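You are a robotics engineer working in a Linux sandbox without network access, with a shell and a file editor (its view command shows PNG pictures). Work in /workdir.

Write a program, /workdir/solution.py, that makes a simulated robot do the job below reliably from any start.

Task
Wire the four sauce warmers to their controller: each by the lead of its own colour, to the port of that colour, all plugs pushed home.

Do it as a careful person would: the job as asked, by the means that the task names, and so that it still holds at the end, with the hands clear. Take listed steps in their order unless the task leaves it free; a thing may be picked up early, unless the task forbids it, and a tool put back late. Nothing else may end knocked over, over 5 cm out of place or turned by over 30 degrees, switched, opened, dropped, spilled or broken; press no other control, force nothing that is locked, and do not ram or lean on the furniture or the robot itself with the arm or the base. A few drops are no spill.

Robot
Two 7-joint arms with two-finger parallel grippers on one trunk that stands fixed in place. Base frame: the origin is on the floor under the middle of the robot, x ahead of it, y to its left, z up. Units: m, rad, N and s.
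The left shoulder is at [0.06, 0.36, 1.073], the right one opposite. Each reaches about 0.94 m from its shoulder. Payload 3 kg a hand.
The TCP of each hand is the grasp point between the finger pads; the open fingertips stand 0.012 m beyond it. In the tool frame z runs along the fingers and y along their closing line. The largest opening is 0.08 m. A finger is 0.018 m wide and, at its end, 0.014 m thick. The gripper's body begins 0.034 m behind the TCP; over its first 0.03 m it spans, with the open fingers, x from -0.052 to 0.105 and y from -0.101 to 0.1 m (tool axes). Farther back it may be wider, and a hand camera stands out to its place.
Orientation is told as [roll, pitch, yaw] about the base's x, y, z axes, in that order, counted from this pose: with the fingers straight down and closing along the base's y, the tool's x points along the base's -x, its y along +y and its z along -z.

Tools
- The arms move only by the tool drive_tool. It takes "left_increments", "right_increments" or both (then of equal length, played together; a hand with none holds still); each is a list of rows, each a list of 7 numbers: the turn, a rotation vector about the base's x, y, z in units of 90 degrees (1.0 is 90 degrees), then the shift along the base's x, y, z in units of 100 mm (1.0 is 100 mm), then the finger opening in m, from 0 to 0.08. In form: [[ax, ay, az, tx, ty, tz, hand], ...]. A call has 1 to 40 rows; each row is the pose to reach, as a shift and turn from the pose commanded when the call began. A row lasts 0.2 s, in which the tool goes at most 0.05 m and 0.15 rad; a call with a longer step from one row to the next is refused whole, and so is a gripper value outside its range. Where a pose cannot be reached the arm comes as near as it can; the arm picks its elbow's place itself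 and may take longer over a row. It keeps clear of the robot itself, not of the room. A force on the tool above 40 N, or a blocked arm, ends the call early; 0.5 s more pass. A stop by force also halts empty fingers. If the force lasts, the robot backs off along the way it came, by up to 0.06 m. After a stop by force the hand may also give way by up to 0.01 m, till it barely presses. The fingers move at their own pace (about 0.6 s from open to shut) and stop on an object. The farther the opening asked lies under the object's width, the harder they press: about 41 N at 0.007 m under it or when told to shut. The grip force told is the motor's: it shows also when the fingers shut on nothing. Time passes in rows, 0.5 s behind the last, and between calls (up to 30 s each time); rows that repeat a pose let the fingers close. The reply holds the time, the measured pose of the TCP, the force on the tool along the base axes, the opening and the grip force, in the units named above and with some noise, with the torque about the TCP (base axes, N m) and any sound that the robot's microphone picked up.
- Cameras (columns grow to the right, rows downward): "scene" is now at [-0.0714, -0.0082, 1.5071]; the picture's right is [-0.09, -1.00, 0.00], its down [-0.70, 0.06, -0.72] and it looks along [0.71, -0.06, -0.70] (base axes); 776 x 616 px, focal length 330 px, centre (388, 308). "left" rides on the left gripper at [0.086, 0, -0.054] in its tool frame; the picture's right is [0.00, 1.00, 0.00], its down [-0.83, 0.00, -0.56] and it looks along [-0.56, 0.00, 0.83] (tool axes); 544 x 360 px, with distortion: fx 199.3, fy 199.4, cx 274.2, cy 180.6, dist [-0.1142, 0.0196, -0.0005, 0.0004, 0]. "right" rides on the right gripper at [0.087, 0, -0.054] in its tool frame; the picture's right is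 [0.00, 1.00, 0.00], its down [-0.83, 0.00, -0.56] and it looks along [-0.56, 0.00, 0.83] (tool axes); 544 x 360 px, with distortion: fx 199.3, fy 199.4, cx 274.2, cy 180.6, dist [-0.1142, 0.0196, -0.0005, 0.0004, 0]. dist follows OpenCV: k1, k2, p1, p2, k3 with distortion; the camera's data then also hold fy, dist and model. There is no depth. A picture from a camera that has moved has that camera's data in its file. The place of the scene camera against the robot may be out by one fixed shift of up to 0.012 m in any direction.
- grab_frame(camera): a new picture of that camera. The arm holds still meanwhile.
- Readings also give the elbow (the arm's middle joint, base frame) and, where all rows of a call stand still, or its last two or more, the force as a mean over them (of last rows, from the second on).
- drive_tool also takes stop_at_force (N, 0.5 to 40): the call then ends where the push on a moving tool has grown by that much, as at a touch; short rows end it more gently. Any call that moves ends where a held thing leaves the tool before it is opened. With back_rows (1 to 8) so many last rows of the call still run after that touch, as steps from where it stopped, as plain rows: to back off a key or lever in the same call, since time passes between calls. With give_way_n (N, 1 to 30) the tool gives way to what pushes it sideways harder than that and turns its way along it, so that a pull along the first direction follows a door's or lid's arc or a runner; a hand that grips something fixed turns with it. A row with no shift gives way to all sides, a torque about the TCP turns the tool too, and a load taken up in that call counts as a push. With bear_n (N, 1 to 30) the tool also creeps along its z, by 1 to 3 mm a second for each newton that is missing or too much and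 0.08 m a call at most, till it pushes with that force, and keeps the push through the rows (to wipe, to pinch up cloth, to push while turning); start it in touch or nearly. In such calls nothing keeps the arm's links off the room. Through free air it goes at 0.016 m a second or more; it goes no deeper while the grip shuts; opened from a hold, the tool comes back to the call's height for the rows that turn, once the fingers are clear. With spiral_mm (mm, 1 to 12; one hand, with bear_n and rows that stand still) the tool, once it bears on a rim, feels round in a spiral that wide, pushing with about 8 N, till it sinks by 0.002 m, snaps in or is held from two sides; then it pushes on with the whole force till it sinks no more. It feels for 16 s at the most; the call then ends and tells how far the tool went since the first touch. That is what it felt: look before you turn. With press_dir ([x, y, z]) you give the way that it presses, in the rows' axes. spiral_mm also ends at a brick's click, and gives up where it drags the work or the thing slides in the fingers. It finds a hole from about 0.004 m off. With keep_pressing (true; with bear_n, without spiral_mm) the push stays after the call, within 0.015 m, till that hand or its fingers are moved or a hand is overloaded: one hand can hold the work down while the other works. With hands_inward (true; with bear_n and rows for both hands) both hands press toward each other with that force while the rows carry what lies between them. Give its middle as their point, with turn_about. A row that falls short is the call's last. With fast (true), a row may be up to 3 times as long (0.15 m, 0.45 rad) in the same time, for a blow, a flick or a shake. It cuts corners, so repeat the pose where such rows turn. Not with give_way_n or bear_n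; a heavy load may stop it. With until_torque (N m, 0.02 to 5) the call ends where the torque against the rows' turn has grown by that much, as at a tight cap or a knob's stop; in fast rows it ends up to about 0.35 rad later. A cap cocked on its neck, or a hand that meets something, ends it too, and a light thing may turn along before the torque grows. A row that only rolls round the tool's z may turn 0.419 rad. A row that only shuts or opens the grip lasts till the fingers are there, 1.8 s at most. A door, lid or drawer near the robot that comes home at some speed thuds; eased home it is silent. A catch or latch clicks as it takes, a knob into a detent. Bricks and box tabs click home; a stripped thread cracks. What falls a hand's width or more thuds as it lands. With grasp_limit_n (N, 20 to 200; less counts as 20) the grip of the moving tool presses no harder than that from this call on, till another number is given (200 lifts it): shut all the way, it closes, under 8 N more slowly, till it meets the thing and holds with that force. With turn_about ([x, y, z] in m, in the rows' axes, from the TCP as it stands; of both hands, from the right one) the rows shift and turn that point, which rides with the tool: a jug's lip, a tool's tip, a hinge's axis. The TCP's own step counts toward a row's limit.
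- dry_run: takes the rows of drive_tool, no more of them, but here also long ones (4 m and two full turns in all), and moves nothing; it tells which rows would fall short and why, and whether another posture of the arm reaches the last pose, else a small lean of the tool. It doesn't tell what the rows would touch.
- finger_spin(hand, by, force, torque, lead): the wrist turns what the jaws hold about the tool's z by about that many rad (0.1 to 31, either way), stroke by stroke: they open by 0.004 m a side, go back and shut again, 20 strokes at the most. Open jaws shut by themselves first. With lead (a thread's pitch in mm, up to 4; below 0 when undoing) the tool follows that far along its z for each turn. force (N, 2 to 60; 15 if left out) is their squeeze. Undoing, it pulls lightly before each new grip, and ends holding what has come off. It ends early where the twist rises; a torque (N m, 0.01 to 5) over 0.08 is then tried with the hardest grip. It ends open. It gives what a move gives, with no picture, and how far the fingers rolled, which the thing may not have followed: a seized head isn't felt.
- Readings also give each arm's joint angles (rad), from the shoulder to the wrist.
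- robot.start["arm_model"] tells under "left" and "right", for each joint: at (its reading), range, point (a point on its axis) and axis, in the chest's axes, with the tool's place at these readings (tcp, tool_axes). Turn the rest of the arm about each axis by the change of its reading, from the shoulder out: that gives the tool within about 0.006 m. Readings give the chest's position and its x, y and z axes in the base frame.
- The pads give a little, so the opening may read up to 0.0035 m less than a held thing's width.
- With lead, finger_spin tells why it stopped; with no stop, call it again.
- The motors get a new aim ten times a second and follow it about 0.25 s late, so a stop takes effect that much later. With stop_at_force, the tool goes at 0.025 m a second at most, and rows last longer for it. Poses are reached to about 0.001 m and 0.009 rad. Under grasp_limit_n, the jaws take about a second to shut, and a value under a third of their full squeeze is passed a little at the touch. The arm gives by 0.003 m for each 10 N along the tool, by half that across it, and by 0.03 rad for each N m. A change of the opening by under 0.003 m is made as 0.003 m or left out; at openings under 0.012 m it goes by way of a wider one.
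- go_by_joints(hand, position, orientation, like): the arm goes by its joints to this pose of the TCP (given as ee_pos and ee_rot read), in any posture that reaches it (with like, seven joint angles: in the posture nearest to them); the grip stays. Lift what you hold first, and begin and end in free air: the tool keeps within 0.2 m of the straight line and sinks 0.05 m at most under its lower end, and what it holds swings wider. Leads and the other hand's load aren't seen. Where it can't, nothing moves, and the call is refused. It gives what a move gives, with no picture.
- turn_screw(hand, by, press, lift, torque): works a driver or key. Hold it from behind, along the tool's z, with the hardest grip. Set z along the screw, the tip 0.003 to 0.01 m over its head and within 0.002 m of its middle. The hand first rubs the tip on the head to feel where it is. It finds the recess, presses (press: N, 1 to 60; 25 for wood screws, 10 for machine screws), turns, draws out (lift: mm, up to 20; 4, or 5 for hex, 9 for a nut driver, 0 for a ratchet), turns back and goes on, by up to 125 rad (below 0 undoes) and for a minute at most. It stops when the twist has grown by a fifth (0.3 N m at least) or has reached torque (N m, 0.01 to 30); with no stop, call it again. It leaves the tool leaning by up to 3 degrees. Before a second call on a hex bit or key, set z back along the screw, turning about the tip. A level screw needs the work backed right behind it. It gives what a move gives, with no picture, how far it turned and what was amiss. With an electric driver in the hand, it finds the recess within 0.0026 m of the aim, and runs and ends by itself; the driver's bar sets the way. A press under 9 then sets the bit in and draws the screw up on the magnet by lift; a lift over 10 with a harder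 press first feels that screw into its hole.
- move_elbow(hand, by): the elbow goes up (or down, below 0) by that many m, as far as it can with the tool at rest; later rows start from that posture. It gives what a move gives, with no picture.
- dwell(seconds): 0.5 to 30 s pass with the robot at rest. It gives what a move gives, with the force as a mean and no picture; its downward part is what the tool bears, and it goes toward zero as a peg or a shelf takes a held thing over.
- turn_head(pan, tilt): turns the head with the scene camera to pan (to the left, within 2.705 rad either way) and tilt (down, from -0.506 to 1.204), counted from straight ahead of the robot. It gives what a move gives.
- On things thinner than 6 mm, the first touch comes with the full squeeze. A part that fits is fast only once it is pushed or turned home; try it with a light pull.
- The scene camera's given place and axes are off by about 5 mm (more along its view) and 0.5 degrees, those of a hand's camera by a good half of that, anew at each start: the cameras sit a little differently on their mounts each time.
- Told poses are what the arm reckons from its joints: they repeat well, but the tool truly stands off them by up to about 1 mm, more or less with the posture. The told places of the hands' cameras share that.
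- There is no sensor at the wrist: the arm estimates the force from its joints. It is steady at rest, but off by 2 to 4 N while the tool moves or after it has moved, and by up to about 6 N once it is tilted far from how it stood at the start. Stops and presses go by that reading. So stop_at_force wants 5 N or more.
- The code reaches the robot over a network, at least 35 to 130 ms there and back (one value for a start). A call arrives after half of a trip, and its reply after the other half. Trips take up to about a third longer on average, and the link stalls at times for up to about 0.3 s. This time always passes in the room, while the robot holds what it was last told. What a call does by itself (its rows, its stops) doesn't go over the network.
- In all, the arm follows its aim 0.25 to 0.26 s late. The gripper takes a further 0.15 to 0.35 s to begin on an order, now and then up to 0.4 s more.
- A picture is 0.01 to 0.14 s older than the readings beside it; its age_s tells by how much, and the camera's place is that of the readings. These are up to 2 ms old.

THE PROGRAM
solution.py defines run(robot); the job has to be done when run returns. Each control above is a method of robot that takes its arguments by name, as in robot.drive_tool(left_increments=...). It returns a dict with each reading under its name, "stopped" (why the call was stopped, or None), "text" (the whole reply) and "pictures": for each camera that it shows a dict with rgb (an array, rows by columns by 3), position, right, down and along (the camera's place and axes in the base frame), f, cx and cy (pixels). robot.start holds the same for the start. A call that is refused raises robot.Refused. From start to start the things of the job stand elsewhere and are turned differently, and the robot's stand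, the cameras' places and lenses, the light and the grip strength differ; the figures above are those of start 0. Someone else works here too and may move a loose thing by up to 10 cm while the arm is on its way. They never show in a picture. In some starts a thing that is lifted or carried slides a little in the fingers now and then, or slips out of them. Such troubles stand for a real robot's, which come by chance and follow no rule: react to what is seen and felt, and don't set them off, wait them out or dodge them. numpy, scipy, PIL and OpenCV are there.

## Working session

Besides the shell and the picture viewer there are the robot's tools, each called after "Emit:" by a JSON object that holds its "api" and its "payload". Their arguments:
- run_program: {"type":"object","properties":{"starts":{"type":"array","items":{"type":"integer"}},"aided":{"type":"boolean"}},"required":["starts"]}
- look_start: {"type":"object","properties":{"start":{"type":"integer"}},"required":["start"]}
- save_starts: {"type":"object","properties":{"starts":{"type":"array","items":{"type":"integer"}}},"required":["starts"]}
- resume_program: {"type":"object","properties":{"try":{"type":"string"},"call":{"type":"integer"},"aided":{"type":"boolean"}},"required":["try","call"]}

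Start 0 reads:
clock: 0.0
left_ee_pos: [0.5491, 0.2253, 1.0959]
left_ee_rot: [0.0, -0.002, 0.0]
left_wrist_force: [0.0, 0.0, 0.0]
left_wrist_torque: [0.0, 0.0, 0.0]
left_opening: 0.0801
left_grip_force: 0.0
left_joint angles: [0.148, -0.141, 0.115, 2.166, 0.017, 1.115, 0.255]
left_elbow: [0.095, 0.3452, 1.397]
right_ee_pos: [0.4742, -0.2116, 1.0952]
right_ee_rot: [0.002, 0.0, -0.007]
right_wrist_force: [0.0, 0.0, 0.0]
right_wrist_torque: [0.0, 0.0, 0.0]
right_opening: 0.0801
right_grip_force: 0.0
right_joint angles: [0.183, -0.347, 0.148, 2.374, 0.058, 1.114, 0.304]
right_elbow: [0.0271, -0.3541, 1.398]
chest position: [-0.0, 0.0001, 1.0729]
chest axes: [[1.0, 0.0, 0.0], [0.0, 1.0, 0.0], [0.0, 0.0, 1.0]]
head pan, tilt: [-0.087, 0.773]
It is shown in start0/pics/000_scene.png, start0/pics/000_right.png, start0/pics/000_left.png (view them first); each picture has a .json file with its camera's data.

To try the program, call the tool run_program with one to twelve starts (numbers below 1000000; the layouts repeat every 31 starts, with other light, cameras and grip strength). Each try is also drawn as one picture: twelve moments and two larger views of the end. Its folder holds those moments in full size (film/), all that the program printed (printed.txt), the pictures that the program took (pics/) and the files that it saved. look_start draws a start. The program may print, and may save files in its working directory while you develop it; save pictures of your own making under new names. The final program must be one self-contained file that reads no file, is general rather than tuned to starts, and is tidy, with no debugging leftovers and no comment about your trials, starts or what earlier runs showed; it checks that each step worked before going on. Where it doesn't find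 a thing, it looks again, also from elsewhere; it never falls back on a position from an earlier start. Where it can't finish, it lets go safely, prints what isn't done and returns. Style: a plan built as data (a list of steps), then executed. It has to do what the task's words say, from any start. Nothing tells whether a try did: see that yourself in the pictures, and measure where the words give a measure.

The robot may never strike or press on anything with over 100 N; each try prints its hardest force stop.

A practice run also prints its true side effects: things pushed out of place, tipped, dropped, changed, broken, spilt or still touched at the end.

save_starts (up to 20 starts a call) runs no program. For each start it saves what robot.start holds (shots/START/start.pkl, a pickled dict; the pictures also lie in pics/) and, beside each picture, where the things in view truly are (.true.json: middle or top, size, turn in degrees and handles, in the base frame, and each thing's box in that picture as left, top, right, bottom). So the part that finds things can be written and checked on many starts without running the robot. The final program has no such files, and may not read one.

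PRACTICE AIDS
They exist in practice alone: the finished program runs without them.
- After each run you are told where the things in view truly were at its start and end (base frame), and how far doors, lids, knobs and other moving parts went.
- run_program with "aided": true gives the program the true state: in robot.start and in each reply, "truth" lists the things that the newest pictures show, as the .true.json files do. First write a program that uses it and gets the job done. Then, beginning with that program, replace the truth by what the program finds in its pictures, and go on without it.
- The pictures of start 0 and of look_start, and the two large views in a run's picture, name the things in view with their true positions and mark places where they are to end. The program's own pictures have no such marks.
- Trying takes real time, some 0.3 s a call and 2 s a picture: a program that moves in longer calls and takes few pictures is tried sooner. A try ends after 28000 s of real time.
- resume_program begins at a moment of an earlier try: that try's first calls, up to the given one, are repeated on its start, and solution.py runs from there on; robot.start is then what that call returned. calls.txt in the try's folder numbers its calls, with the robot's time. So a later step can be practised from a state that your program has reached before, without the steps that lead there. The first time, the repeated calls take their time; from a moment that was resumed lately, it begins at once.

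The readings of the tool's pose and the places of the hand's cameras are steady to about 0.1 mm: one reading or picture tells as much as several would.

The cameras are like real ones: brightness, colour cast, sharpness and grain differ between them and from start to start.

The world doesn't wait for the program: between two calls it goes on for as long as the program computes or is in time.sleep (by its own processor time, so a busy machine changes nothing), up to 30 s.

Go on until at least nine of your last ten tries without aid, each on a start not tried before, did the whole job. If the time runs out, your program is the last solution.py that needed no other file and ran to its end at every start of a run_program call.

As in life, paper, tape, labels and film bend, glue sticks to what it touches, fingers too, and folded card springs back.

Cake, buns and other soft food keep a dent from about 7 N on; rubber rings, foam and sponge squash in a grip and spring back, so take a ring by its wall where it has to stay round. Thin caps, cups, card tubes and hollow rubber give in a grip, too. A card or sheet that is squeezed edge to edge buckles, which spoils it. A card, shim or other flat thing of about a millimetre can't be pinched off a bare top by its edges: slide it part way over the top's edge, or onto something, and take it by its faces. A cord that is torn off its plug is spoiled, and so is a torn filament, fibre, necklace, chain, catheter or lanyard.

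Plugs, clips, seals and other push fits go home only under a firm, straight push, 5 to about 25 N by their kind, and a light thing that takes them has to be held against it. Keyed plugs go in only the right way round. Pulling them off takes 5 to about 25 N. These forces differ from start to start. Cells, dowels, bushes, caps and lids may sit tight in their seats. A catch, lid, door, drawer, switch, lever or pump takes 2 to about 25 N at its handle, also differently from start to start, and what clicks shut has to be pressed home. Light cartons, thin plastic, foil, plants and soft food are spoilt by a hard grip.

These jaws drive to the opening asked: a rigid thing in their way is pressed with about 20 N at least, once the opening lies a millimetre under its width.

```bash
cd /workdir; ls -laR . | head -50; cat start0/pics/*.json; nproc; free -g; python3 -V; pip list 2>/dev/null
```

```text
.:
total 16
drwxr-xr-x  4 agent agent 4096 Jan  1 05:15 .
drwxr-xr-x 22 root  root  4096 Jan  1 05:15 ..
drwxr-xr-x  2 agent agent 4096 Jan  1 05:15 pics
drwxr-xr-x  3 agent agent 4096 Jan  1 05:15 start0

./pics:
total 8
drwxr-xr-x 2 agent agent 4096 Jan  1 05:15 .
drwxr-xr-x 4 agent agent 4096 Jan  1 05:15 ..

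./start0:
total 12
drwxr-xr-x 3 agent agent 4096 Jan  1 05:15 .
drwxr-xr-x 4 agent agent 4096 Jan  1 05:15 ..
drwxr-xr-x 2 agent agent 4096 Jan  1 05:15 pics

./start0/pics:
total 1268
drwxr-xr-x 2 agent agent   4096 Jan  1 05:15 .
drwxr-xr-x 3 agent agent   4096 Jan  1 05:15 ..
-rw-r--r-- 1 agent agent    270 Jan  1  1970 000_left.json
-rw-r--r-- 1 agent agent 318956 Jan  1  1970 000_left.png
-rw-r--r-- 1 agent agent    274 Jan  1  1970 000_right.json
-rw-r--r-- 1 agent agent 311303 Jan  1  1970 000_right.png
-rw-r--r-- 1 agent agent    201 Jan  1  1970 000_scene.json
-rw-r--r-- 1 agent agent 639354 Jan  1  1970 000_scene.png
{"position": [0.4629, 0.2259, 1.1505], "right": [0.0003, 1.0, 0.0002], "down": [0.826, -0.0003, 0.5637], "along": [0.5637, -0.0, -0.826], "f": 199.3, "cx": 274.2, "cy": 180.6, "fy": 199.4, "dist": [-0.1142, 0.0196, -0.0005, 0.0004, 0], "model": "radial", "age_s": 0.033}{"position": [0.3865, -0.2113, 1.1494], "right": [0.008, 1.0, 0.0016], "down": [0.8271, -0.0075, 0.5621], "along": [0.562, -0.0032, -0.8272], "f": 199.3, "cx": 274.2, "cy": 180.6, "fy": 199.4, "dist": [-0.1142, 0.0196, -0.0005, 0.0004, 0], "model": "radial", "age_s": 0.025}{"position": [-0.0714, -0.0082, 1.5071], "right": [-0.0878, -0.9961, 0.0], "down": [-0.6962, 0.0614, -0.7152], "along": [0.7125, -0.0628, -0.6989], "f": 329.8, "cx": 388.0, "cy": 308.0, "age_s": 0.028}2
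               total        used        free      shared  buff/cache   available
Mem:               3           0           3           0           0           3
Swap:              0           0           0
Python 3.13.15
```

View /workdir/start0/pics/000_scene.png

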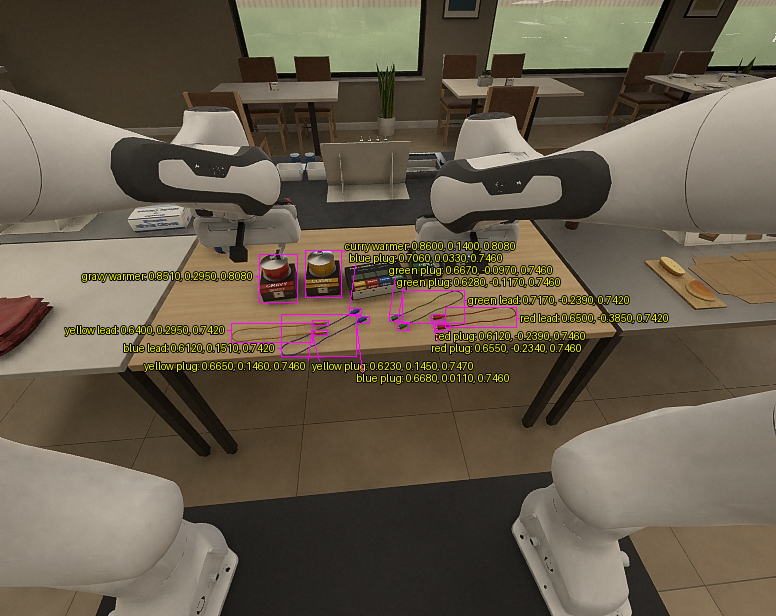

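View /workdir/start0/pics/000_right.png

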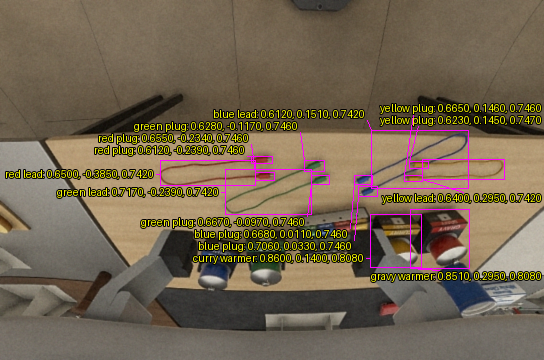

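View /workdir/start0/pics/000_left.png

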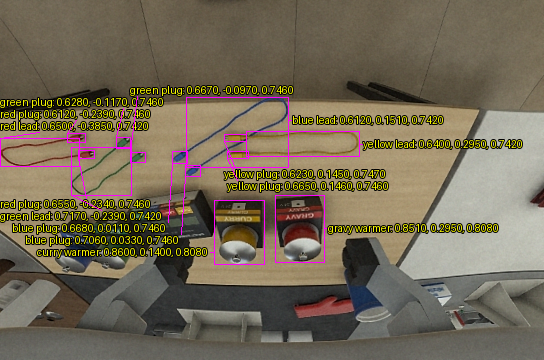

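Emit:
{"api": "save_starts", "payload": {"starts": [0,1,2,3,4,5,6,7,8,9,10,11,12,13,14,15,16,17,18,19]}}

```text
shots/0: start.pkl, pics/000_scene.true.json, pics/000_right.true.json, pics/000_left.true.json
shots/1: start.pkl, pics/000_scene.true.json, pics/000_right.true.json, pics/000_left.true.json
shots/2: start.pkl, pics/000_scene.true.json, pics/000_right.true.json, pics/000_left.true.json
shots/3: start.pkl, pics/000_scene.true.json, pics/000_right.true.json, pics/000_left.true.json
shots/4: start.pkl, pics/000_scene.true.json, pics/000_right.true.json, pics/000_left.true.json
shots/5: start.pkl, pics/000_scene.true.json, pics/000_right.true.json, pics/000_left.true.json
shots/6: start.pkl, pics/000_scene.true.json, pics/000_right.true.json, pics/000_left.true.json
shots/7: start.pkl, pics/000_scene.true.json, pics/000_right.true.json, pics/000_left.true.json
shots/8: start.pkl, pics/000_scene.true.json, pics/000_right.true.json, pics/000_left.true.json
shots/9: start.pkl, pics/000_scene.true.json, pics/000_right.true.json, pics/000_left.true.json
shots/10: start.pkl, pics/000_scene.true.json, pics/000_right.true.json, pics/000_left.true.json
shots/11: start.pkl, pics/000_scene.true.json, pics/000_right.true.json, pics/000_left.true.json
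shots/12: start.pkl, pics/000_scene.true.json, pics/000_right.true.json, pics/000_left.true.json
shots/13: start.pkl, pics/000_scene.true.json, pics/000_right.true.json, pics/000_left.true.json
shots/14: start.pkl, pics/000_scene.true.json, pics/000_right.true.json, pics/000_left.true.json
shots/15: start.pkl, pics/000_scene.true.json, pics/000_right.true.json, pics/000_left.true.json
shots/16: start.pkl, pics/000_scene.true.json, pics/000_right.true.json, pics/000_left.true.json
shots/17: start.pkl, pics/000_scene.true.json, pics/000_right.true.json, pics/000_left.true.json
shots/18: start.pkl, pics/000_scene.true.json, pics/000_right.true.json, pics/000_left.true.json
shots/19: start.pkl, pics/000_scene.true.json, pics/000_right.true.json, pics/000_left.true.json
```

Emit:
{"api": "look_start", "payload": {"start": 1}}

```text
clock: 0.0
left_ee_pos: [0.6298, 0.2525, 1.0747]
left_ee_rot: [0.0, 0.0, 0.0]
left_wrist_force: [0.0, 0.0, 0.0]
left_wrist_torque: [0.0, 0.0, 0.0]
left_opening: 0.08
left_grip_force: 0.0
left_joint angles: [0.127, 0.094, 0.061, 1.943, -0.007, 1.107, 0.192]
left_elbow: [0.1701, 0.3411, 1.3798]
right_ee_pos: [0.5092, -0.1586, 1.0047]
right_ee_rot: [0.0, 0.0, 0.0]
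right_wrist_force: [0.0, 0.0, 0.0]
right_wrist_torque: [0.0, 0.0, 0.0]
right_opening: 0.08
right_grip_force: 0.1
right_joint angles: [0.333, -0.082, 0.087, 2.349, 0.009, 0.874, 0.414]
right_elbow: [0.1108, -0.3349, 1.395]
chest position: [0.0001, -0.0001, 1.0727]
chest axes: [[1.0, 0.0004, 0.0], [-0.0004, 1.0, 0.0], [0.0, 0.0, 1.0]]
head pan, tilt: [0.136, 0.777]
pictures: runs/002_start1/pics/000_scene.png, runs/002_start1/pics/000_right.png, runs/002_start1/pics/000_left.png
```

```bash
cd /workdir; ls shots/0 shots/0/pics; cat shots/0/pics/000_scene.true.json; echo; cat shots/0/pics/000_left.true.json; python3 -c "
import pickle
d=pickle.load(open('shots/0/start.pkl','rb'))
for k,v in d.items():
    if k=='pictures':
        for c,p in v.items(): print(c,{a:(b if a!='rgb' else b.shape) for a,b in p.items()})
    else: print(k,repr(v))
"; python3 -c "import numpy,scipy,cv2,PIL;print(numpy.__version__,scipy.__version__,cv2.__version__,PIL.__version__)"; which gcc g++ cc; python3 -c "help('modules')" 2>/dev/null | head -80
```

```text
shots/0:
pics
start.pkl

shots/0/pics:
000_left.json
000_left.png
000_left.true.json
000_right.json
000_right.png
000_right.true.json
000_scene.json
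000_scene.png
000_scene.true.json
{"time_s": 0.0, "things": [{"name": "red lead", "centre": [0.65, -0.385, 0.742], "corners": [[0.614, -0.261, 0.746], [0.648, -0.495, 0.742], [0.678, -0.492, 0.742], [0.658, -0.256, 0.746]], "top_z": 0.746, "box": [445, 307, 516, 327]}, {"name": "red plug", "centre": [0.612, -0.239, 0.746], "size": [0.013, 0.013, 0.048], "yaw": -68.0, "tilt": 90, "foot_top_z": [0.74, 0.753], "box": [435, 324, 449, 330]}, {"name": "red plug", "centre": [0.655, -0.234, 0.746], "size": [0.013, 0.013, 0.048], "yaw": 11.0, "tilt": 90, "foot_top_z": [0.74, 0.753], "box": [431, 314, 445, 320]}, {"name": "yellow lead", "centre": [0.64, 0.295, 0.742], "corners": [[0.623, 0.408, 0.742], [0.623, 0.167, 0.747], [0.664, 0.167, 0.746], [0.652, 0.411, 0.742]], "top_z": 0.747, "box": [231, 323, 312, 342]}, {"name": "yellow plug", "centre": [0.623, 0.145, 0.747], "size": [0.013, 0.013, 0.048], "yaw": -90.0, "tilt": 89, "foot_top_z": [0.74, 0.754], "box": [312, 330, 327, 335]}, {"name": "yellow plug", "centre": [0.665, 0.146, 0.746], "size": [0.013, 0.013, 0.048], "yaw": 74.0, "tilt": 90, "foot_top_z": [0.74, 0.753], "box": [312, 320, 328, 325]}, {"name": "green lead", "centre": [0.717, -0.239, 0.742], "corners": [[0.638, -0.137, 0.746], [0.749, -0.343, 0.742], [0.782, -0.329, 0.742], [0.677, -0.116, 0.746]], "top_z": 0.746, "box": [402, 290, 464, 323]}, {"name": "green plug", "centre": [0.628, -0.117, 0.746], "size": [0.013, 0.013, 0.048], "yaw": -128.0, "tilt": 90, "foot_top_z": [0.74, 0.753], "box": [397, 322, 409, 330]}, {"name": "green plug", "centre": [0.667, -0.097, 0.746], "size": [0.013, 0.013, 0.048], "yaw": 28.0, "tilt": 90, "foot_top_z": [0.74, 0.753], "box": [389, 314, 402, 321]}, {"name": "blue lead", "centre": [0.612, 0.151, 0.742], "corners": [[0.545, 0.24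, 0.742], [0.657, 0.029, 0.746], [0.695, 0.052, 0.746], [0.575, 0.254, 0.742]], "top_z": 0.746, "box": [281, 314, 356, 356]}, {"name": "blue plug", "centre": [0.668, 0.011, 0.746], "size": [0.013, 0.013, 0.048], "yaw": 163.0, "tilt": 90, "foot_top_z": [0.74, 0.753], "box": [356, 316, 369, 323]}, {"name": "blue plug", "centre": [0.706, 0.033, 0.746], "size": [0.013, 0.013, 0.048], "yaw": 130.0, "tilt": 90, "foot_top_z": [0.74, 0.753], "box": [349, 308, 361, 315]}, {"name": "gravy warmer", "centre": [0.851, 0.295, 0.808], "size": [0.115, 0.13, 0.136], "yaw": -84.0, "tilt": 0, "foot_top_z": [0.74, 0.876], "box": [259, 254, 297, 302]}, {"name": "curry warmer", "centre": [0.86, 0.14, 0.808], "size": [0.115, 0.13, 0.136], "yaw": -90.0, "tilt": 0, "foot_top_z": [0.74, 0.876], "box": [305, 250, 341, 297]}]}
{"time_s": 0.0, "things": [{"name": "red lead", "centre": [0.65, -0.385, 0.742], "corners": [[0.614, -0.261, 0.746], [0.648, -0.495, 0.742], [0.678, -0.492, 0.742], [0.658, -0.256, 0.746]], "top_z": 0.746, "box": [0, 138, 79, 166]}, {"name": "red plug", "centre": [0.612, -0.239, 0.746], "size": [0.013, 0.013, 0.048], "yaw": -68.0, "tilt": 90, "foot_top_z": [0.74, 0.753], "box": [67, 133, 85, 142]}, {"name": "red plug", "centre": [0.655, -0.234, 0.746], "size": [0.013, 0.013, 0.048], "yaw": 11.0, "tilt": 90, "foot_top_z": [0.74, 0.753], "box": [78, 150, 94, 158]}, {"name": "yellow lead", "centre": [0.64, 0.295, 0.742], "corners": [[0.623, 0.408, 0.742], [0.623, 0.167, 0.747], [0.664, 0.167, 0.746], [0.652, 0.411, 0.742]], "top_z": 0.747, "box": [246, 131, 359, 156]}, {"name": "yellow plug", "centre": [0.623, 0.145, 0.747], "size": [0.013, 0.013, 0.048], "yaw": -90.0, "tilt": 89, "foot_top_z": [0.74, 0.754], "box": [224, 134, 246, 141]}, {"name": "yellow plug", "centre": [0.665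, 0.146, 0.746], "size": [0.013, 0.013, 0.048], "yaw": 74.0, "tilt": 90, "foot_top_z": [0.74, 0.753], "box": [227, 151, 248, 158]}, {"name": "green lead", "centre": [0.717, -0.239, 0.742], "corners": [[0.638, -0.137, 0.746], [0.749, -0.343, 0.742], [0.782, -0.329, 0.742], [0.677, -0.116, 0.746]], "top_z": 0.746, "box": [71, 147, 131, 195]}, {"name": "green plug", "centre": [0.628, -0.117, 0.746], "size": [0.013, 0.013, 0.048], "yaw": -128.0, "tilt": 90, "foot_top_z": [0.74, 0.753], "box": [116, 137, 130, 148]}, {"name": "green plug", "centre": [0.667, -0.097, 0.746], "size": [0.013, 0.013, 0.048], "yaw": 28.0, "tilt": 90, "foot_top_z": [0.74, 0.753], "box": [130, 152, 145, 162]}, {"name": "blue lead", "centre": [0.612, 0.151, 0.742], "corners": [[0.545, 0.24, 0.742], [0.657, 0.029, 0.746], [0.695, 0.052, 0.746], [0.575, 0.254, 0.742]], "top_z": 0.746, "box": [186, 97, 288, 167]}, {"name": "blue plug", "centre": [0.668, 0.011, 0.746], "size": [0.013, 0.013, 0.048], "yaw": 163.0, "tilt": 90, "foot_top_z": [0.74, 0.753], "box": [172, 151, 187, 163]}, {"name": "blue plug", "centre": [0.706, 0.033, 0.746], "size": [0.013, 0.013, 0.048], "yaw": 130.0, "tilt": 90, "foot_top_z": [0.74, 0.753], "box": [185, 165, 200, 176]}, {"name": "gravy warmer", "centre": [0.851, 0.295, 0.808], "size": [0.115, 0.13, 0.136], "yaw": -84.0, "tilt": 0, "foot_top_z": [0.74, 0.876], "box": [275, 195, 324, 262]}, {"name": "curry warmer", "centre": [0.86, 0.14, 0.808], "size": [0.115, 0.13, 0.136], "yaw": -90.0, "tilt": 0, "foot_top_z": [0.74, 0.876], "box": [214, 200, 264, 264]}]}stopped None
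text 'clock: 0.0\nleft_ee_pos: [0.5491, 0.2253, 1.0959]\nleft_ee_rot: [0.0, -0.002, 0.0]\nleft_wrist_force: [0.0, 0.0, 0.0]\nleft_wrist_torque: [0.0, 0.0, 0.0]\nleft_opening: 0.0801\nleft_grip_force: 0.0\nleft_joint angles: [0.148, -0.141, 0.115, 2.166, 0.017, 1.115, 0.255]\nleft_elbow: [0.095, 0.3452, 1.397]\nright_ee_pos: [0.4742, -0.2116, 1.0952]\nright_ee_rot: [0.002, 0.0, -0.007]\nright_wrist_force: [0.0, 0.0, 0.0]\nright_wrist_torque: [0.0, 0.0, 0.0]\nright_opening: 0.0801\nright_grip_force: 0.0\nright_joint angles: [0.183, -0.347, 0.148, 2.374, 0.058, 1.114, 0.304]\nright_elbow: [0.0271, -0.3541, 1.398]\nchest position: [-0.0, 0.0001, 1.0729]\nchest axes: [[1.0, 0.0, 0.0], [0.0, 1.0, 0.0], [0.0, 0.0, 1.0]]\nhead pan, tilt: [-0.087, 0.773]'
clock 0.0
left_ee_pos [0.5491, 0.2253, 1.0959]
left_ee_rot [0.0, -0.002, 0.0]
left_wrist_force [0.0, 0.0, 0.0]
left_wrist_torque [0.0, 0.0, 0.0]
left_opening 0.0801
left_grip_force 0.0
left_joint angles [0.148, -0.141, 0.115, 2.166, 0.017, 1.115, 0.255]
left_elbow [0.095, 0.3452, 1.397]
right_ee_pos [0.4742, -0.2116, 1.0952]
right_ee_rot [0.002, 0.0, -0.007]
right_wrist_force [0.0, 0.0, 0.0]
right_wrist_torque [0.0, 0.0, 0.0]
right_opening 0.0801
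right_grip_force 0.0
right_joint angles [0.183, -0.347, 0.148, 2.374, 0.058, 1.114, 0.304]
right_elbow [0.0271, -0.3541, 1.398]
chest position [-0.0, 0.0001, 1.0729]
chest axes [[1.0, 0.0, 0.0], [0.0, 1.0, 0.0], [0.0, 0.0, 1.0]]
head pan, tilt [-0.087, 0.773]
scene {'position': array([-0.0714, -0.0082,  1.5071]), 'right': array([-0.0878, -0.9961,  0.    ]), 'down': array([-0.6962,  0.0614, -0.7152]), 'along': array([ 0.7125, -0.0628, -0.6989]), 'f': 329.8, 'cx': 388.0, 'cy': 308.0, 'age_s': 0.028, 'rgb': (616, 776, 3)}
right {'position': array([ 0.3865, -0.2113,  1.1494]), 'right': array([0.008 , 1.    , 0.0016]), 'down': array([ 0.8271, -0.0075,  0.5621]), 'along': array([ 0.562 , -0.0032, -0.8272]), 'f': 199.3, 'cx': 274.2, 'cy': 180.6, 'fy': 199.4, 'dist': array([-0.1142,  0.0196, -0.0005,  0.0004,  0.    ]), 'model': 'radial', 'age_s': 0.025, 'rgb': (360, 544, 3)}
left {'position': array([0.4629, 0.2259, 1.1505]), 'right': array([3.e-04, 1.e+00, 2.e-04]), 'down': array([ 8.260e-01, -3.000e-04,  5.637e-01]), 'along': array([ 0.5637, -0.    , -0.826 ]), 'f': 199.3, 'cx': 274.2, 'cy': 180.6, 'fy': 199.4, 'dist': array([-0.1142,  0.0196, -0.0005,  0.0004,  0.    ]), 'model': 'radial', 'age_s': 0.033, 'rgb': (360, 544, 3)}
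arm_model {'left': {'at': [0.14888, -0.14102, 0.11519, 2.16526, 0.01798, 1.11457, 0.25569], 'range': [[-2.86234, 2.86234], [-1.72788, 1.72788], [-2.86234, 2.86234], [0.10472, 3.03687], [-2.86234, 2.86234], [-0.57596, 3.12414], [-3.64774, 2.07694]], 'point': [[0.06, 0.36, 0.0], [0.06, 0.36, 0.0], [0.0161, 0.3666, 0.3129], [0.0949, 0.3452, 0.3244], [0.4635, 0.2475, 0.2299], [0.4635, 0.2475, 0.2299], [0.5488, 0.2253, 0.1231]], 'axis': [[0.0, 0.0, -1.0], [0.1484, 0.9889, 0.0], [0.1389, -0.0208, -0.9901], [0.2599, 0.9655, 0.0161], [-0.8694, 0.2267, 0.4389], [0.2523, 0.9676, 0.0], [-0.0018, 0.0005, 1.0]], 'slides': [False, False, False, False, False, False, False], 'tcp': [0.549, 0.2252, 0.0231], 'tool_axes': [[-1.0, -0.0006, -0.0018], [-0.0006, 1.0, -0.0005], [0.0018, -0.0005, -1.0]]}, 'right': {'at': [0.18256, -0.34819, 0.1487, 2.37347, 0.05742, 1.11265, 0.30439], 'range': [[-2.86234, 2.86234], [-1.72788, 1.72788], [-2.86234, 2.86234], [0.10472, 3.03687], [-2.86234, 2.86234], [-0.57596, 3.12414], [-3.64774, 2.07694]], 'point': [[0.06, -0.36, 0.0], [0.06, -0.36, 0.0], [-0.046, -0.3796, 0.297], [0.0272, -0.3536, 0.3249], [0.39, -0.2376, 0.2292], [0.39, -0.2376, 0.2292], [0.4742, -0.2117, 0.1222]], 'axis': [[0.0, 0.0, 1.0], [-0.1815, 0.9834, 0.0], [-0.3355, -0.0619, 0.94], [-0.3164, 0.9473, -0.0505], [0.8578, 0.2629, -0.4417], [-0.2926, 0.9562, 0.0009], [0.0003, 0.0011, -1.0]], 'slides': [False, False, False, False, False, False, False], 'tcp': [0.4742, -0.2116, 0.0222], 'tool_axes': [[-1.0, 0.0075, -0.0003], [0.0075, 1.0, 0.0011], [0.0003, 0.0011, -1.0]]}}
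2.3.5 1.16.1 4.12.0 12.3.0

Please wait a moment while I gather a list of all available modules...

OpenGL              _stat               fcntl               readline
PIL                 _statistics         filecmp             reprlib
__future__          _string             fileinput           resource
__hello__           _strptime           fnmatch             rlcompleter
__phello__          _struct             fractions           robot_link
_abc                _suggestions        fsspec              runpy
_aix_support        _symtable           ftplib              sched
_android_support    _sysconfig          functools           scipy
_apple_support      _sysconfigdata__linux_x86_64-linux-gnu gc                  secrets
_ast                _testbuffer         genericpath         select
_asyncio            _testcapi           getopt              selectors
_bisect             _testclinic         getpass             shelve
_blake2             _testclinic_limited gettext             shlex
_bz2                _testexternalinspection glfw                shutil
_codecs             _testimportmultiple glob                signal
_codecs_cn          _testinternalcapi   graphlib            site
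_codecs_hk          _testlimitedcapi    grp                 smtplib
_codecs_iso2022     _testmultiphase     gzip                socket
_codecs_jp          _testsinglephase    hashlib             socketserver
_codecs_kr          _thread             heapq               sqlite3
_codecs_tw          _threading_local    hmac                sre_compile
_collections        _tokenize           html                sre_constants
_collections_abc    _tracemalloc        http                sre_parse
_colorize           _typing             idlelib             ssl
_compat_pickle      _uuid               imaplib             stat
_compression        _warnings           importlib           statistics
_contextvars        _weakref            importlib_resources string
_csv                _weakrefset         inspect             stringprep
_ctypes             _xxtestfuzz         io                  struct
_ctypes_test        _zoneinfo           ipaddress           subprocess
_curses             abc                 itertools           symtable
_curses_panel       absl                json                sys
_datetime           antigravity         keyword             sysconfig
_dbm                argparse            linecache           syslog
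_decimal            array               locale              tabnanny
_elementtree        ast                 logging             tarfile
_functools          asyncio             lzma                tempfile
_gdbm               atexit              mailbox             termios
_hashlib            base64              marshal             test
_heapq              bdb                 math                textwrap
_imp                binascii            mimetypes           this
_interpchannels     bisect              mmap                threading
_interpqueues       builtins            modulefinder        time
_interpreters       bz2                 mujoco              timeit
_io                 cProfile            multiprocessing     tkinter
_ios_support        calendar            netrc               token
_json               cmath               ntpath              tokenize
_locale             cmd                 nturl2path          tomllib
_lsprof             code                numbers             trace
_lzma               codecs              numpy               traceback
_markupbase         codeop              opcode              tracemalloc
_md5                collections         operator            tty
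_multibytecodec     colorsys            optparse            turtle
_multiprocessing    compileall          os                  turtledemo
_opcode             concurrent          pathlib             types
_opcode_metadata    configparser        pdb                 typing
_operator           contextlib          pickle              typing_extensions
_osx_support        contextvars         pickletools         unicodedata
_pickle             copy                pkgutil             unittest
_posixshmem         copyreg             platform            urllib
_posixsubprocess    csv                 plistlib            uuid
_py_abc             ctypes              poplib              venv
_pydatetime         curses              posix               warnings
_pydecimal          cv2                 posixpath           wave
_pyio               dataclasses         pprint              weakref
_pylong             datetime            profile             webbrowser
_pyrepl             dbm                 pstats              wsgiref
_queue              decimal             pty                 xml
_random             difflib             pwd                 xmlrpc
_sha1               dis                 py_compile          xxlimited
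_sha2               doctest             pyclbr              xxlimited_35
_sha3               email               pydoc               xxsubtype
_signal             encodings           pydoc_data          zipapp
_sitebuiltins       ensurepip           pyexpat             zipfile
_socket             enum                queue               zipimport
_sqlite3            errno               quopri              zipp
_sre                etils               random              zlibwhich: no gcc in (/usr/local/sbin:/usr/local/bin:/usr/sbin:/usr/bin:/sbin:/bin)
which: no g++ in (/usr/local/sbin:/usr/local/bin:/usr/sbin:/usr/bin:/sbin:/bin)
which: no cc in (/usr/local/sbin:/usr/local/bin:/usr/sbin:/usr/bin:/sbin:/bin)
```

View /workdir/runs/002_start1/pics/000_scene.png

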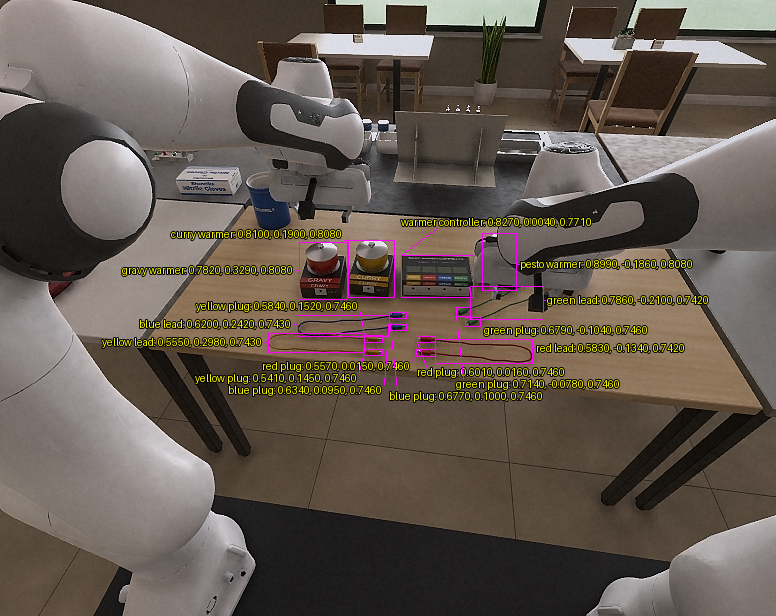

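```bash
cd /workdir; mkdir -p dev; cat > dev/ls_truth.py <<'E'
import json,glob,pickle,sys
for s in map(int,sys.argv[1:]):
    th={}
    for c in ('scene','left','right'):
        for t in json.load(open(f'shots/{s}/pics/000_{c}.true.json'))['things']:
            th[(t['name'],tuple(t['centre']))]=t
    d=pickle.load(open(f'shots/{s}/start.pkl','rb'))
    print('start',s,d['left_ee_pos'],d['right_ee_pos'],d['chest position'],d['head pan, tilt'],d['pictures']['scene']['f'],d['pictures']['left']['f'])
    for k in sorted(th):
        t=th[k]
        if 'lead' in t['name'] or 'plug' in t['name']: continue
        print('   ',{a:b for a,b in t.items() if a!='box'})
E
python3 dev/ls_truth.py $(seq 0 19)
python3 - <<'E'
from PIL import Image
im=Image.open('shots/1/pics/000_scene.png').crop((250,210,570,380)).resize((1600,850),Image.LANCZOS); im.save('dev/a.png')
im=Image.open('shots/1/pics/000_right.png').resize((1632,1080),Image.LANCZOS); im.save('dev/b.png')
E
```

```text
start 0 [0.5491, 0.2253, 1.0959] [0.4742, -0.2116, 1.0952] [-0.0, 0.0001, 1.0729] [-0.087, 0.773] 329.8 199.3
    {'name': 'curry warmer', 'centre': [0.86, 0.14, 0.808], 'size': [0.115, 0.13, 0.136], 'yaw': -90.0, 'tilt': 0, 'foot_top_z': [0.74, 0.876]}
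    {'name': 'gravy warmer', 'centre': [0.851, 0.295, 0.808], 'size': [0.115, 0.13, 0.136], 'yaw': -84.0, 'tilt': 0, 'foot_top_z': [0.74, 0.876]}
start 1 [0.6298, 0.2525, 1.0747] [0.5092, -0.1586, 1.0047] [0.0001, -0.0001, 1.0727] [0.136, 0.777] 391.8 199.3
    {'name': 'curry warmer', 'centre': [0.81, 0.19, 0.808], 'size': [0.115, 0.13, 0.136], 'yaw': -90.0, 'tilt': 0, 'foot_top_z': [0.74, 0.876]}
    {'name': 'gravy warmer', 'centre': [0.782, 0.329, 0.808], 'size': [0.115, 0.13, 0.136], 'yaw': -85.0, 'tilt': 0, 'foot_top_z': [0.74, 0.876]}
    {'name': 'pesto warmer', 'centre': [0.899, -0.186, 0.808], 'size': [0.115, 0.13, 0.136], 'yaw': -101.0, 'tilt': 0, 'foot_top_z': [0.74, 0.876]}
    {'name': 'warmer controller', 'centre': [0.827, 0.004, 0.771], 'size': [0.2, 0.12, 0.062], 'yaw': -85.0, 'tilt': 0, 'foot_top_z': [0.74, 0.802]}
start 2 [0.6187, 0.2254, 1.1094] [0.5874, -0.2878, 1.0828] [-0.0001, -0.0001, 1.0731] [-0.086, 0.759] 369.1 199.3
    {'name': 'cream warmer', 'centre': [0.864, -0.344, 0.808], 'size': [0.115, 0.13, 0.136], 'yaw': -99.0, 'tilt': 0, 'foot_top_z': [0.74, 0.876]}
    {'name': 'curry warmer', 'centre': [0.817, 0.183, 0.808], 'size': [0.115, 0.13, 0.136], 'yaw': -91.0, 'tilt': 0, 'foot_top_z': [0.74, 0.876]}
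    {'name': 'gravy warmer', 'centre': [0.764, 0.326, 0.808], 'size': [0.115, 0.13, 0.136], 'yaw': -90.0, 'tilt': 0, 'foot_top_z': [0.74, 0.876]}
    {'name': 'pesto warmer', 'centre': [0.831, -0.195, 0.808], 'size': [0.115, 0.13, 0.136], 'yaw': -90.0, 'tilt': 0, 'foot_top_z': [0.74, 0.876]}
start 3 [0.6058, 0.1562, 1.0699] [0.6166, -0.2628, 1.076] [0.0, -0.0002, 1.0731] [-0.066, 0.815] 334.0 199.3
    {'name': 'cream warmer', 'centre': [0.857, -0.379, 0.808], 'size': [0.115, 0.13, 0.136], 'yaw': -86.0, 'tilt': 0, 'foot_top_z': [0.74, 0.876]}
    {'name': 'curry warmer', 'centre': [0.86, 0.141, 0.808], 'size': [0.115, 0.13, 0.136], 'yaw': -87.0, 'tilt': 0, 'foot_top_z': [0.74, 0.876]}
    {'name': 'gravy warmer', 'centre': [0.852, 0.284, 0.808], 'size': [0.115, 0.13, 0.136], 'yaw': -91.0, 'tilt': 0, 'foot_top_z': [0.74, 0.876]}
    {'name': 'pesto warmer', 'centre': [0.847, -0.235, 0.808], 'size': [0.115, 0.13, 0.136], 'yaw': -84.0, 'tilt': 0, 'foot_top_z': [0.74, 0.876]}
start 4 [0.5037, 0.2736, 1.0301] [0.5347, -0.2307, 1.0964] [0.0, 0.0001, 1.0731] [0.12, 0.648] 297.2 199.3
    {'name': 'curry warmer', 'centre': [0.833, 0.199, 0.808], 'size': [0.115, 0.13, 0.136], 'yaw': -88.0, 'tilt': 0, 'foot_top_z': [0.74, 0.876]}
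    {'name': 'gravy warmer', 'centre': [0.853, 0.347, 0.808], 'size': [0.115, 0.13, 0.136], 'yaw': -77.0, 'tilt': 0, 'foot_top_z': [0.74, 0.876]}
    {'name': 'pesto warmer', 'centre': [0.843, -0.186, 0.808], 'size': [0.115, 0.13, 0.136], 'yaw': -90.0, 'tilt': 0, 'foot_top_z': [0.74, 0.876]}
start 5 [0.4898, 0.3481, 1.0474] [0.5855, -0.1469, 1.0692] [0.0, -0.0, 1.0731] [-0.002, 0.756] 383.0 199.3
    {'name': 'cream warmer', 'centre': [0.869, -0.267, 0.808], 'size': [0.115, 0.13, 0.136], 'yaw': -107.0, 'tilt': 0, 'foot_top_z': [0.74, 0.876]}
    {'name': 'curry warmer', 'centre': [0.837, 0.284, 0.808], 'size': [0.115, 0.13, 0.136], 'yaw': -83.0, 'tilt': 0, 'foot_top_z': [0.74, 0.876]}
    {'name': 'pesto warmer', 'centre': [0.829, -0.082, 0.808], 'size': [0.115, 0.13, 0.136], 'yaw': -88.0, 'tilt': 0, 'foot_top_z': [0.74, 0.876]}
start 6 [0.5245, 0.2375, 1.1041] [0.5451, -0.1265, 1.0318] [-0.0001, 0.0001, 1.073] [0.028, 0.756] 325.0 199.3
    {'name': 'curry warmer', 'centre': [0.839, 0.239, 0.808], 'size': [0.115, 0.13, 0.136], 'yaw': -94.0, 'tilt': 0, 'foot_top_z': [0.74, 0.876]}
    {'name': 'pesto warmer', 'centre': [0.834, -0.15, 0.808], 'size': [0.115, 0.13, 0.136], 'yaw': -87.0, 'tilt': 0, 'foot_top_z': [0.74, 0.876]}
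    {'name': 'warmer controller', 'centre': [0.829, 0.05, 0.771], 'size': [0.2, 0.12, 0.062], 'yaw': -86.0, 'tilt': 0, 'foot_top_z': [0.74, 0.802]}
start 7 [0.5925, 0.2581, 1.069] [0.5946, -0.1926, 1.0716] [0.0, -0.0001, 1.073] [-0.009, 0.801] 350.8 199.3
    {'name': 'cream warmer', 'centre': [0.816, -0.275, 0.808], 'size': [0.115, 0.13, 0.136], 'yaw': -96.0, 'tilt': 0, 'foot_top_z': [0.74, 0.876]}
    {'name': 'curry warmer', 'centre': [0.827, 0.232, 0.808], 'size': [0.115, 0.13, 0.136], 'yaw': -89.0, 'tilt': 0, 'foot_top_z': [0.74, 0.876]}
    {'name': 'gravy warmer', 'centre': [0.773, 0.39, 0.808], 'size': [0.115, 0.13, 0.136], 'yaw': -85.0, 'tilt': 0, 'foot_top_z': [0.74, 0.877]}
    {'name': 'pesto warmer', 'centre': [0.791, -0.138, 0.808], 'size': [0.115, 0.13, 0.136], 'yaw': -91.0, 'tilt': 0, 'foot_top_z': [0.74, 0.876]}
start 8 [0.5139, 0.1685, 1.0717] [0.4202, -0.3084, 1.0876] [0.0, -0.0001, 1.0729] [-0.195, 0.806] 309.2 199.3
    {'name': 'curry warmer', 'centre': [0.815, 0.081, 0.808], 'size': [0.115, 0.13, 0.136], 'yaw': -96.0, 'tilt': 0, 'foot_top_z': [0.74, 0.876]}
    {'name': 'gravy warmer', 'centre': [0.829, 0.243, 0.808], 'size': [0.115, 0.13, 0.136], 'yaw': -81.0, 'tilt': 0, 'foot_top_z': [0.74, 0.876]}
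start 9 [0.5747, 0.2829, 1.0235] [0.6545, -0.1608, 1.0872] [-0.0001, -0.0, 1.0729] [-0.054, 0.771] 296.0 199.3
    {'name': 'cream warmer', 'centre': [0.873, -0.308, 0.808], 'size': [0.115, 0.13, 0.136], 'yaw': -103.0, 'tilt': 0, 'foot_top_z': [0.74, 0.876]}
    {'name': 'curry warmer', 'centre': [0.839, 0.241, 0.808], 'size': [0.115, 0.13, 0.136], 'yaw': -87.0, 'tilt': 0, 'foot_top_z': [0.74, 0.876]}
    {'name': 'gravy warmer', 'centre': [0.828, 0.401, 0.808], 'size': [0.115, 0.13, 0.136], 'yaw': -73.0, 'tilt': 0, 'foot_top_z': [0.74, 0.877]}
    {'name': 'pesto warmer', 'centre': [0.807, -0.142, 0.808], 'size': [0.115, 0.13, 0.136], 'yaw': -91.0, 'tilt': 0, 'foot_top_z': [0.74, 0.876]}
start 10 [0.6431, 0.1294, 1.0842] [0.4337, -0.2967, 1.0872] [-0.0003, 0.0, 1.0729] [-0.124, 0.742] 297.6 199.3
    {'name': 'curry warmer', 'centre': [0.877, 0.082, 0.808], 'size': [0.115, 0.13, 0.136], 'yaw': -90.0, 'tilt': 0, 'foot_top_z': [0.74, 0.876]}
    {'name': 'gravy warmer', 'centre': [0.866, 0.238, 0.808], 'size': [0.115, 0.13, 0.136], 'yaw': -93.0, 'tilt': 0, 'foot_top_z': [0.74, 0.876]}
    {'name': 'warmer controller', 'centre': [0.831, -0.102, 0.771], 'size': [0.2, 0.12, 0.062], 'yaw': -91.0, 'tilt': 0, 'foot_top_z': [0.74, 0.802]}
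start 11 [0.463, 0.2938, 1.0676] [0.6028, -0.1667, 1.0788] [-0.0002, 0.0003, 1.073] [0.012, 0.728] 306.4 199.3
    {'name': 'cream warmer', 'centre': [0.852, -0.225, 0.808], 'size': [0.115, 0.13, 0.136], 'yaw': -94.0, 'tilt': 0, 'foot_top_z': [0.74, 0.876]}
    {'name': 'pesto warmer', 'centre': [0.86, -0.09, 0.808], 'size': [0.115, 0.13, 0.136], 'yaw': -90.0, 'tilt': 0, 'foot_top_z': [0.74, 0.876]}
start 12 [0.5273, 0.3286, 1.0785] [0.6281, -0.2595, 1.0582] [-0.0001, 0.0, 1.0732] [0.131, 0.787] 309.9 199.3
    {'name': 'cream warmer', 'centre': [0.865, -0.283, 0.808], 'size': [0.115, 0.13, 0.136], 'yaw': -90.0, 'tilt': 0, 'foot_top_z': [0.74, 0.876]}
    {'name': 'curry warmer', 'centre': [0.826, 0.239, 0.808], 'size': [0.115, 0.13, 0.136], 'yaw': -90.0, 'tilt': 0, 'foot_top_z': [0.74, 0.876]}
    {'name': 'gravy warmer', 'centre': [0.81, 0.385, 0.808], 'size': [0.115, 0.13, 0.136], 'yaw': -90.0, 'tilt': 0, 'foot_top_z': [0.74, 0.876]}
    {'name': 'pesto warmer', 'centre': [0.813, -0.132, 0.808], 'size': [0.115, 0.13, 0.136], 'yaw': -89.0, 'tilt': 0, 'foot_top_z': [0.74, 0.876]}
start 13 [0.4622, 0.2447, 1.102] [0.5192, -0.1781, 1.0321] [-0.0, 0.0, 1.073] [0.019, 0.775] 352.2 199.3
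    {'name': 'cream warmer', 'centre': [0.815, -0.312, 0.808], 'size': [0.115, 0.13, 0.136], 'yaw': -121.0, 'tilt': 0, 'foot_top_z': [0.74, 0.876]}
    {'name': 'pesto warmer', 'centre': [0.792, -0.146, 0.808], 'size': [0.115, 0.13, 0.136], 'yaw': -86.0, 'tilt': 0, 'foot_top_z': [0.74, 0.876]}
    {'name': 'warmer controller', 'centre': [0.791, 0.04, 0.771], 'size': [0.2, 0.12, 0.062], 'yaw': -95.0, 'tilt': 0, 'foot_top_z': [0.74, 0.802]}
start 14 [0.6039, 0.1836, 1.0787] [0.4679, -0.2779, 1.0216] [-0.0001, 0.0002, 1.073] [-0.066, 0.785] 311.3 199.3
    {'name': 'curry warmer', 'centre': [0.799, 0.148, 0.808], 'size': [0.115, 0.13, 0.136], 'yaw': -84.0, 'tilt': 0, 'foot_top_z': [0.74, 0.876]}
    {'name': 'gravy warmer', 'centre': [0.797, 0.304, 0.808], 'size': [0.115, 0.13, 0.136], 'yaw': -76.0, 'tilt': 0, 'foot_top_z': [0.74, 0.876]}
    {'name': 'pesto warmer', 'centre': [0.813, -0.234, 0.808], 'size': [0.115, 0.13, 0.136], 'yaw': -89.0, 'tilt': 0, 'foot_top_z': [0.74, 0.876]}
start 15 [0.5632, 0.1949, 1.0801] [0.5221, -0.2238, 1.0268] [0.0001, 0.0, 1.0731] [0.035, 0.763] 380.5 199.3
    {'name': 'curry warmer', 'centre': [0.846, 0.192, 0.808], 'size': [0.115, 0.13, 0.136], 'yaw': -87.0, 'tilt': 0, 'foot_top_z': [0.74, 0.876]}
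    {'name': 'gravy warmer', 'centre': [0.832, 0.33, 0.808], 'size': [0.115, 0.13, 0.136], 'yaw': -91.0, 'tilt': 0, 'foot_top_z': [0.74, 0.876]}
    {'name': 'pesto warmer', 'centre': [0.805, -0.199, 0.808], 'size': [0.115, 0.13, 0.136], 'yaw': -95.0, 'tilt': 0, 'foot_top_z': [0.74, 0.876]}
    {'name': 'warmer controller', 'centre': [0.811, -0.001, 0.771], 'size': [0.2, 0.12, 0.062], 'yaw': -87.0, 'tilt': 0, 'foot_top_z': [0.74, 0.802]}
start 16 [0.559, 0.2588, 1.0556] [0.5641, -0.165, 1.0295] [0.0001, -0.0, 1.0732] [0.014, 0.846] 394.3 199.3
    {'name': 'cream warmer', 'centre': [0.809, -0.29, 0.808], 'size': [0.115, 0.13, 0.136], 'yaw': -102.0, 'tilt': 0, 'foot_top_z': [0.74, 0.876]}
    {'name': 'curry warmer', 'centre': [0.841, 0.226, 0.808], 'size': [0.115, 0.13, 0.136], 'yaw': -84.0, 'tilt': 0, 'foot_top_z': [0.74, 0.876]}
    {'name': 'pesto warmer', 'centre': [0.8, -0.139, 0.808], 'size': [0.115, 0.13, 0.136], 'yaw': -96.0, 'tilt': 0, 'foot_top_z': [0.74, 0.876]}
    {'name': 'warmer controller', 'centre': [0.781, 0.044, 0.771], 'size': [0.2, 0.12, 0.062], 'yaw': -92.0, 'tilt': 0, 'foot_top_z': [0.74, 0.802]}
start 17 [0.6709, 0.1814, 1.0654] [0.5987, -0.3002, 1.0122] [0.0001, -0.0001, 1.073] [-0.066, 0.775] 294.1 199.3
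    {'name': 'cream warmer', 'centre': [0.851, -0.409, 0.808], 'size': [0.115, 0.13, 0.136], 'yaw': -111.0, 'tilt': 0, 'foot_top_z': [0.74, 0.876]}
    {'name': 'curry warmer', 'centre': [0.792, 0.133, 0.809], 'size': [0.115, 0.13, 0.136], 'yaw': -84.0, 'tilt': 0, 'foot_top_z': [0.741, 0.877]}
    {'name': 'gravy warmer', 'centre': [0.812, 0.284, 0.808], 'size': [0.115, 0.13, 0.136], 'yaw': -80.0, 'tilt': 0, 'foot_top_z': [0.74, 0.876]}
    {'name': 'pesto warmer', 'centre': [0.822, -0.244, 0.808], 'size': [0.115, 0.13, 0.136], 'yaw': -94.0, 'tilt': 0, 'foot_top_z': [0.74, 0.876]}
start 18 [0.577, 0.26, 1.0555] [0.5215, -0.2432, 1.0575] [-0.0, -0.0, 1.073] [-0.033, 0.833] 399.2 199.3
    {'name': 'cream warmer', 'centre': [0.817, -0.34, 0.808], 'size': [0.115, 0.13, 0.136], 'yaw': -103.0, 'tilt': 0, 'foot_top_z': [0.74, 0.876]}
    {'name': 'curry warmer', 'centre': [0.862, 0.18, 0.808], 'size': [0.115, 0.13, 0.136], 'yaw': -91.0, 'tilt': 0, 'foot_top_z': [0.74, 0.876]}
    {'name': 'gravy warmer', 'centre': [0.887, 0.327, 0.808], 'size': [0.115, 0.13, 0.136], 'yaw': -92.0, 'tilt': 0, 'foot_top_z': [0.74, 0.876]}
    {'name': 'pesto warmer', 'centre': [0.813, -0.184, 0.808], 'size': [0.115, 0.13, 0.136], 'yaw': -91.0, 'tilt': 0, 'foot_top_z': [0.74, 0.876]}
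start 19 [0.5085, 0.1539, 1.0293] [0.5987, -0.2745, 1.0723] [-0.0, 0.0001, 1.0728] [-0.04, 0.757] 312.7 199.3
    {'name': 'cream warmer', 'centre': [0.853, -0.386, 0.808], 'size': [0.115, 0.13, 0.136], 'yaw': -86.0, 'tilt': 0, 'foot_top_z': [0.74, 0.876]}
    {'name': 'curry warmer', 'centre': [0.839, 0.138, 0.808], 'size': [0.115, 0.13, 0.136], 'yaw': -95.0, 'tilt': 0, 'foot_top_z': [0.74, 0.876]}
    {'name': 'gravy warmer', 'centre': [0.832, 0.281, 0.808], 'size': [0.115, 0.13, 0.136], 'yaw': -84.0, 'tilt': 0, 'foot_top_z': [0.74, 0.876]}
    {'name': 'pesto warmer', 'centre': [0.866, -0.247, 0.808], 'size': [0.115, 0.13, 0.136], 'yaw': -93.0, 'tilt': 0, 'foot_top_z': [0.74, 0.876]}
```

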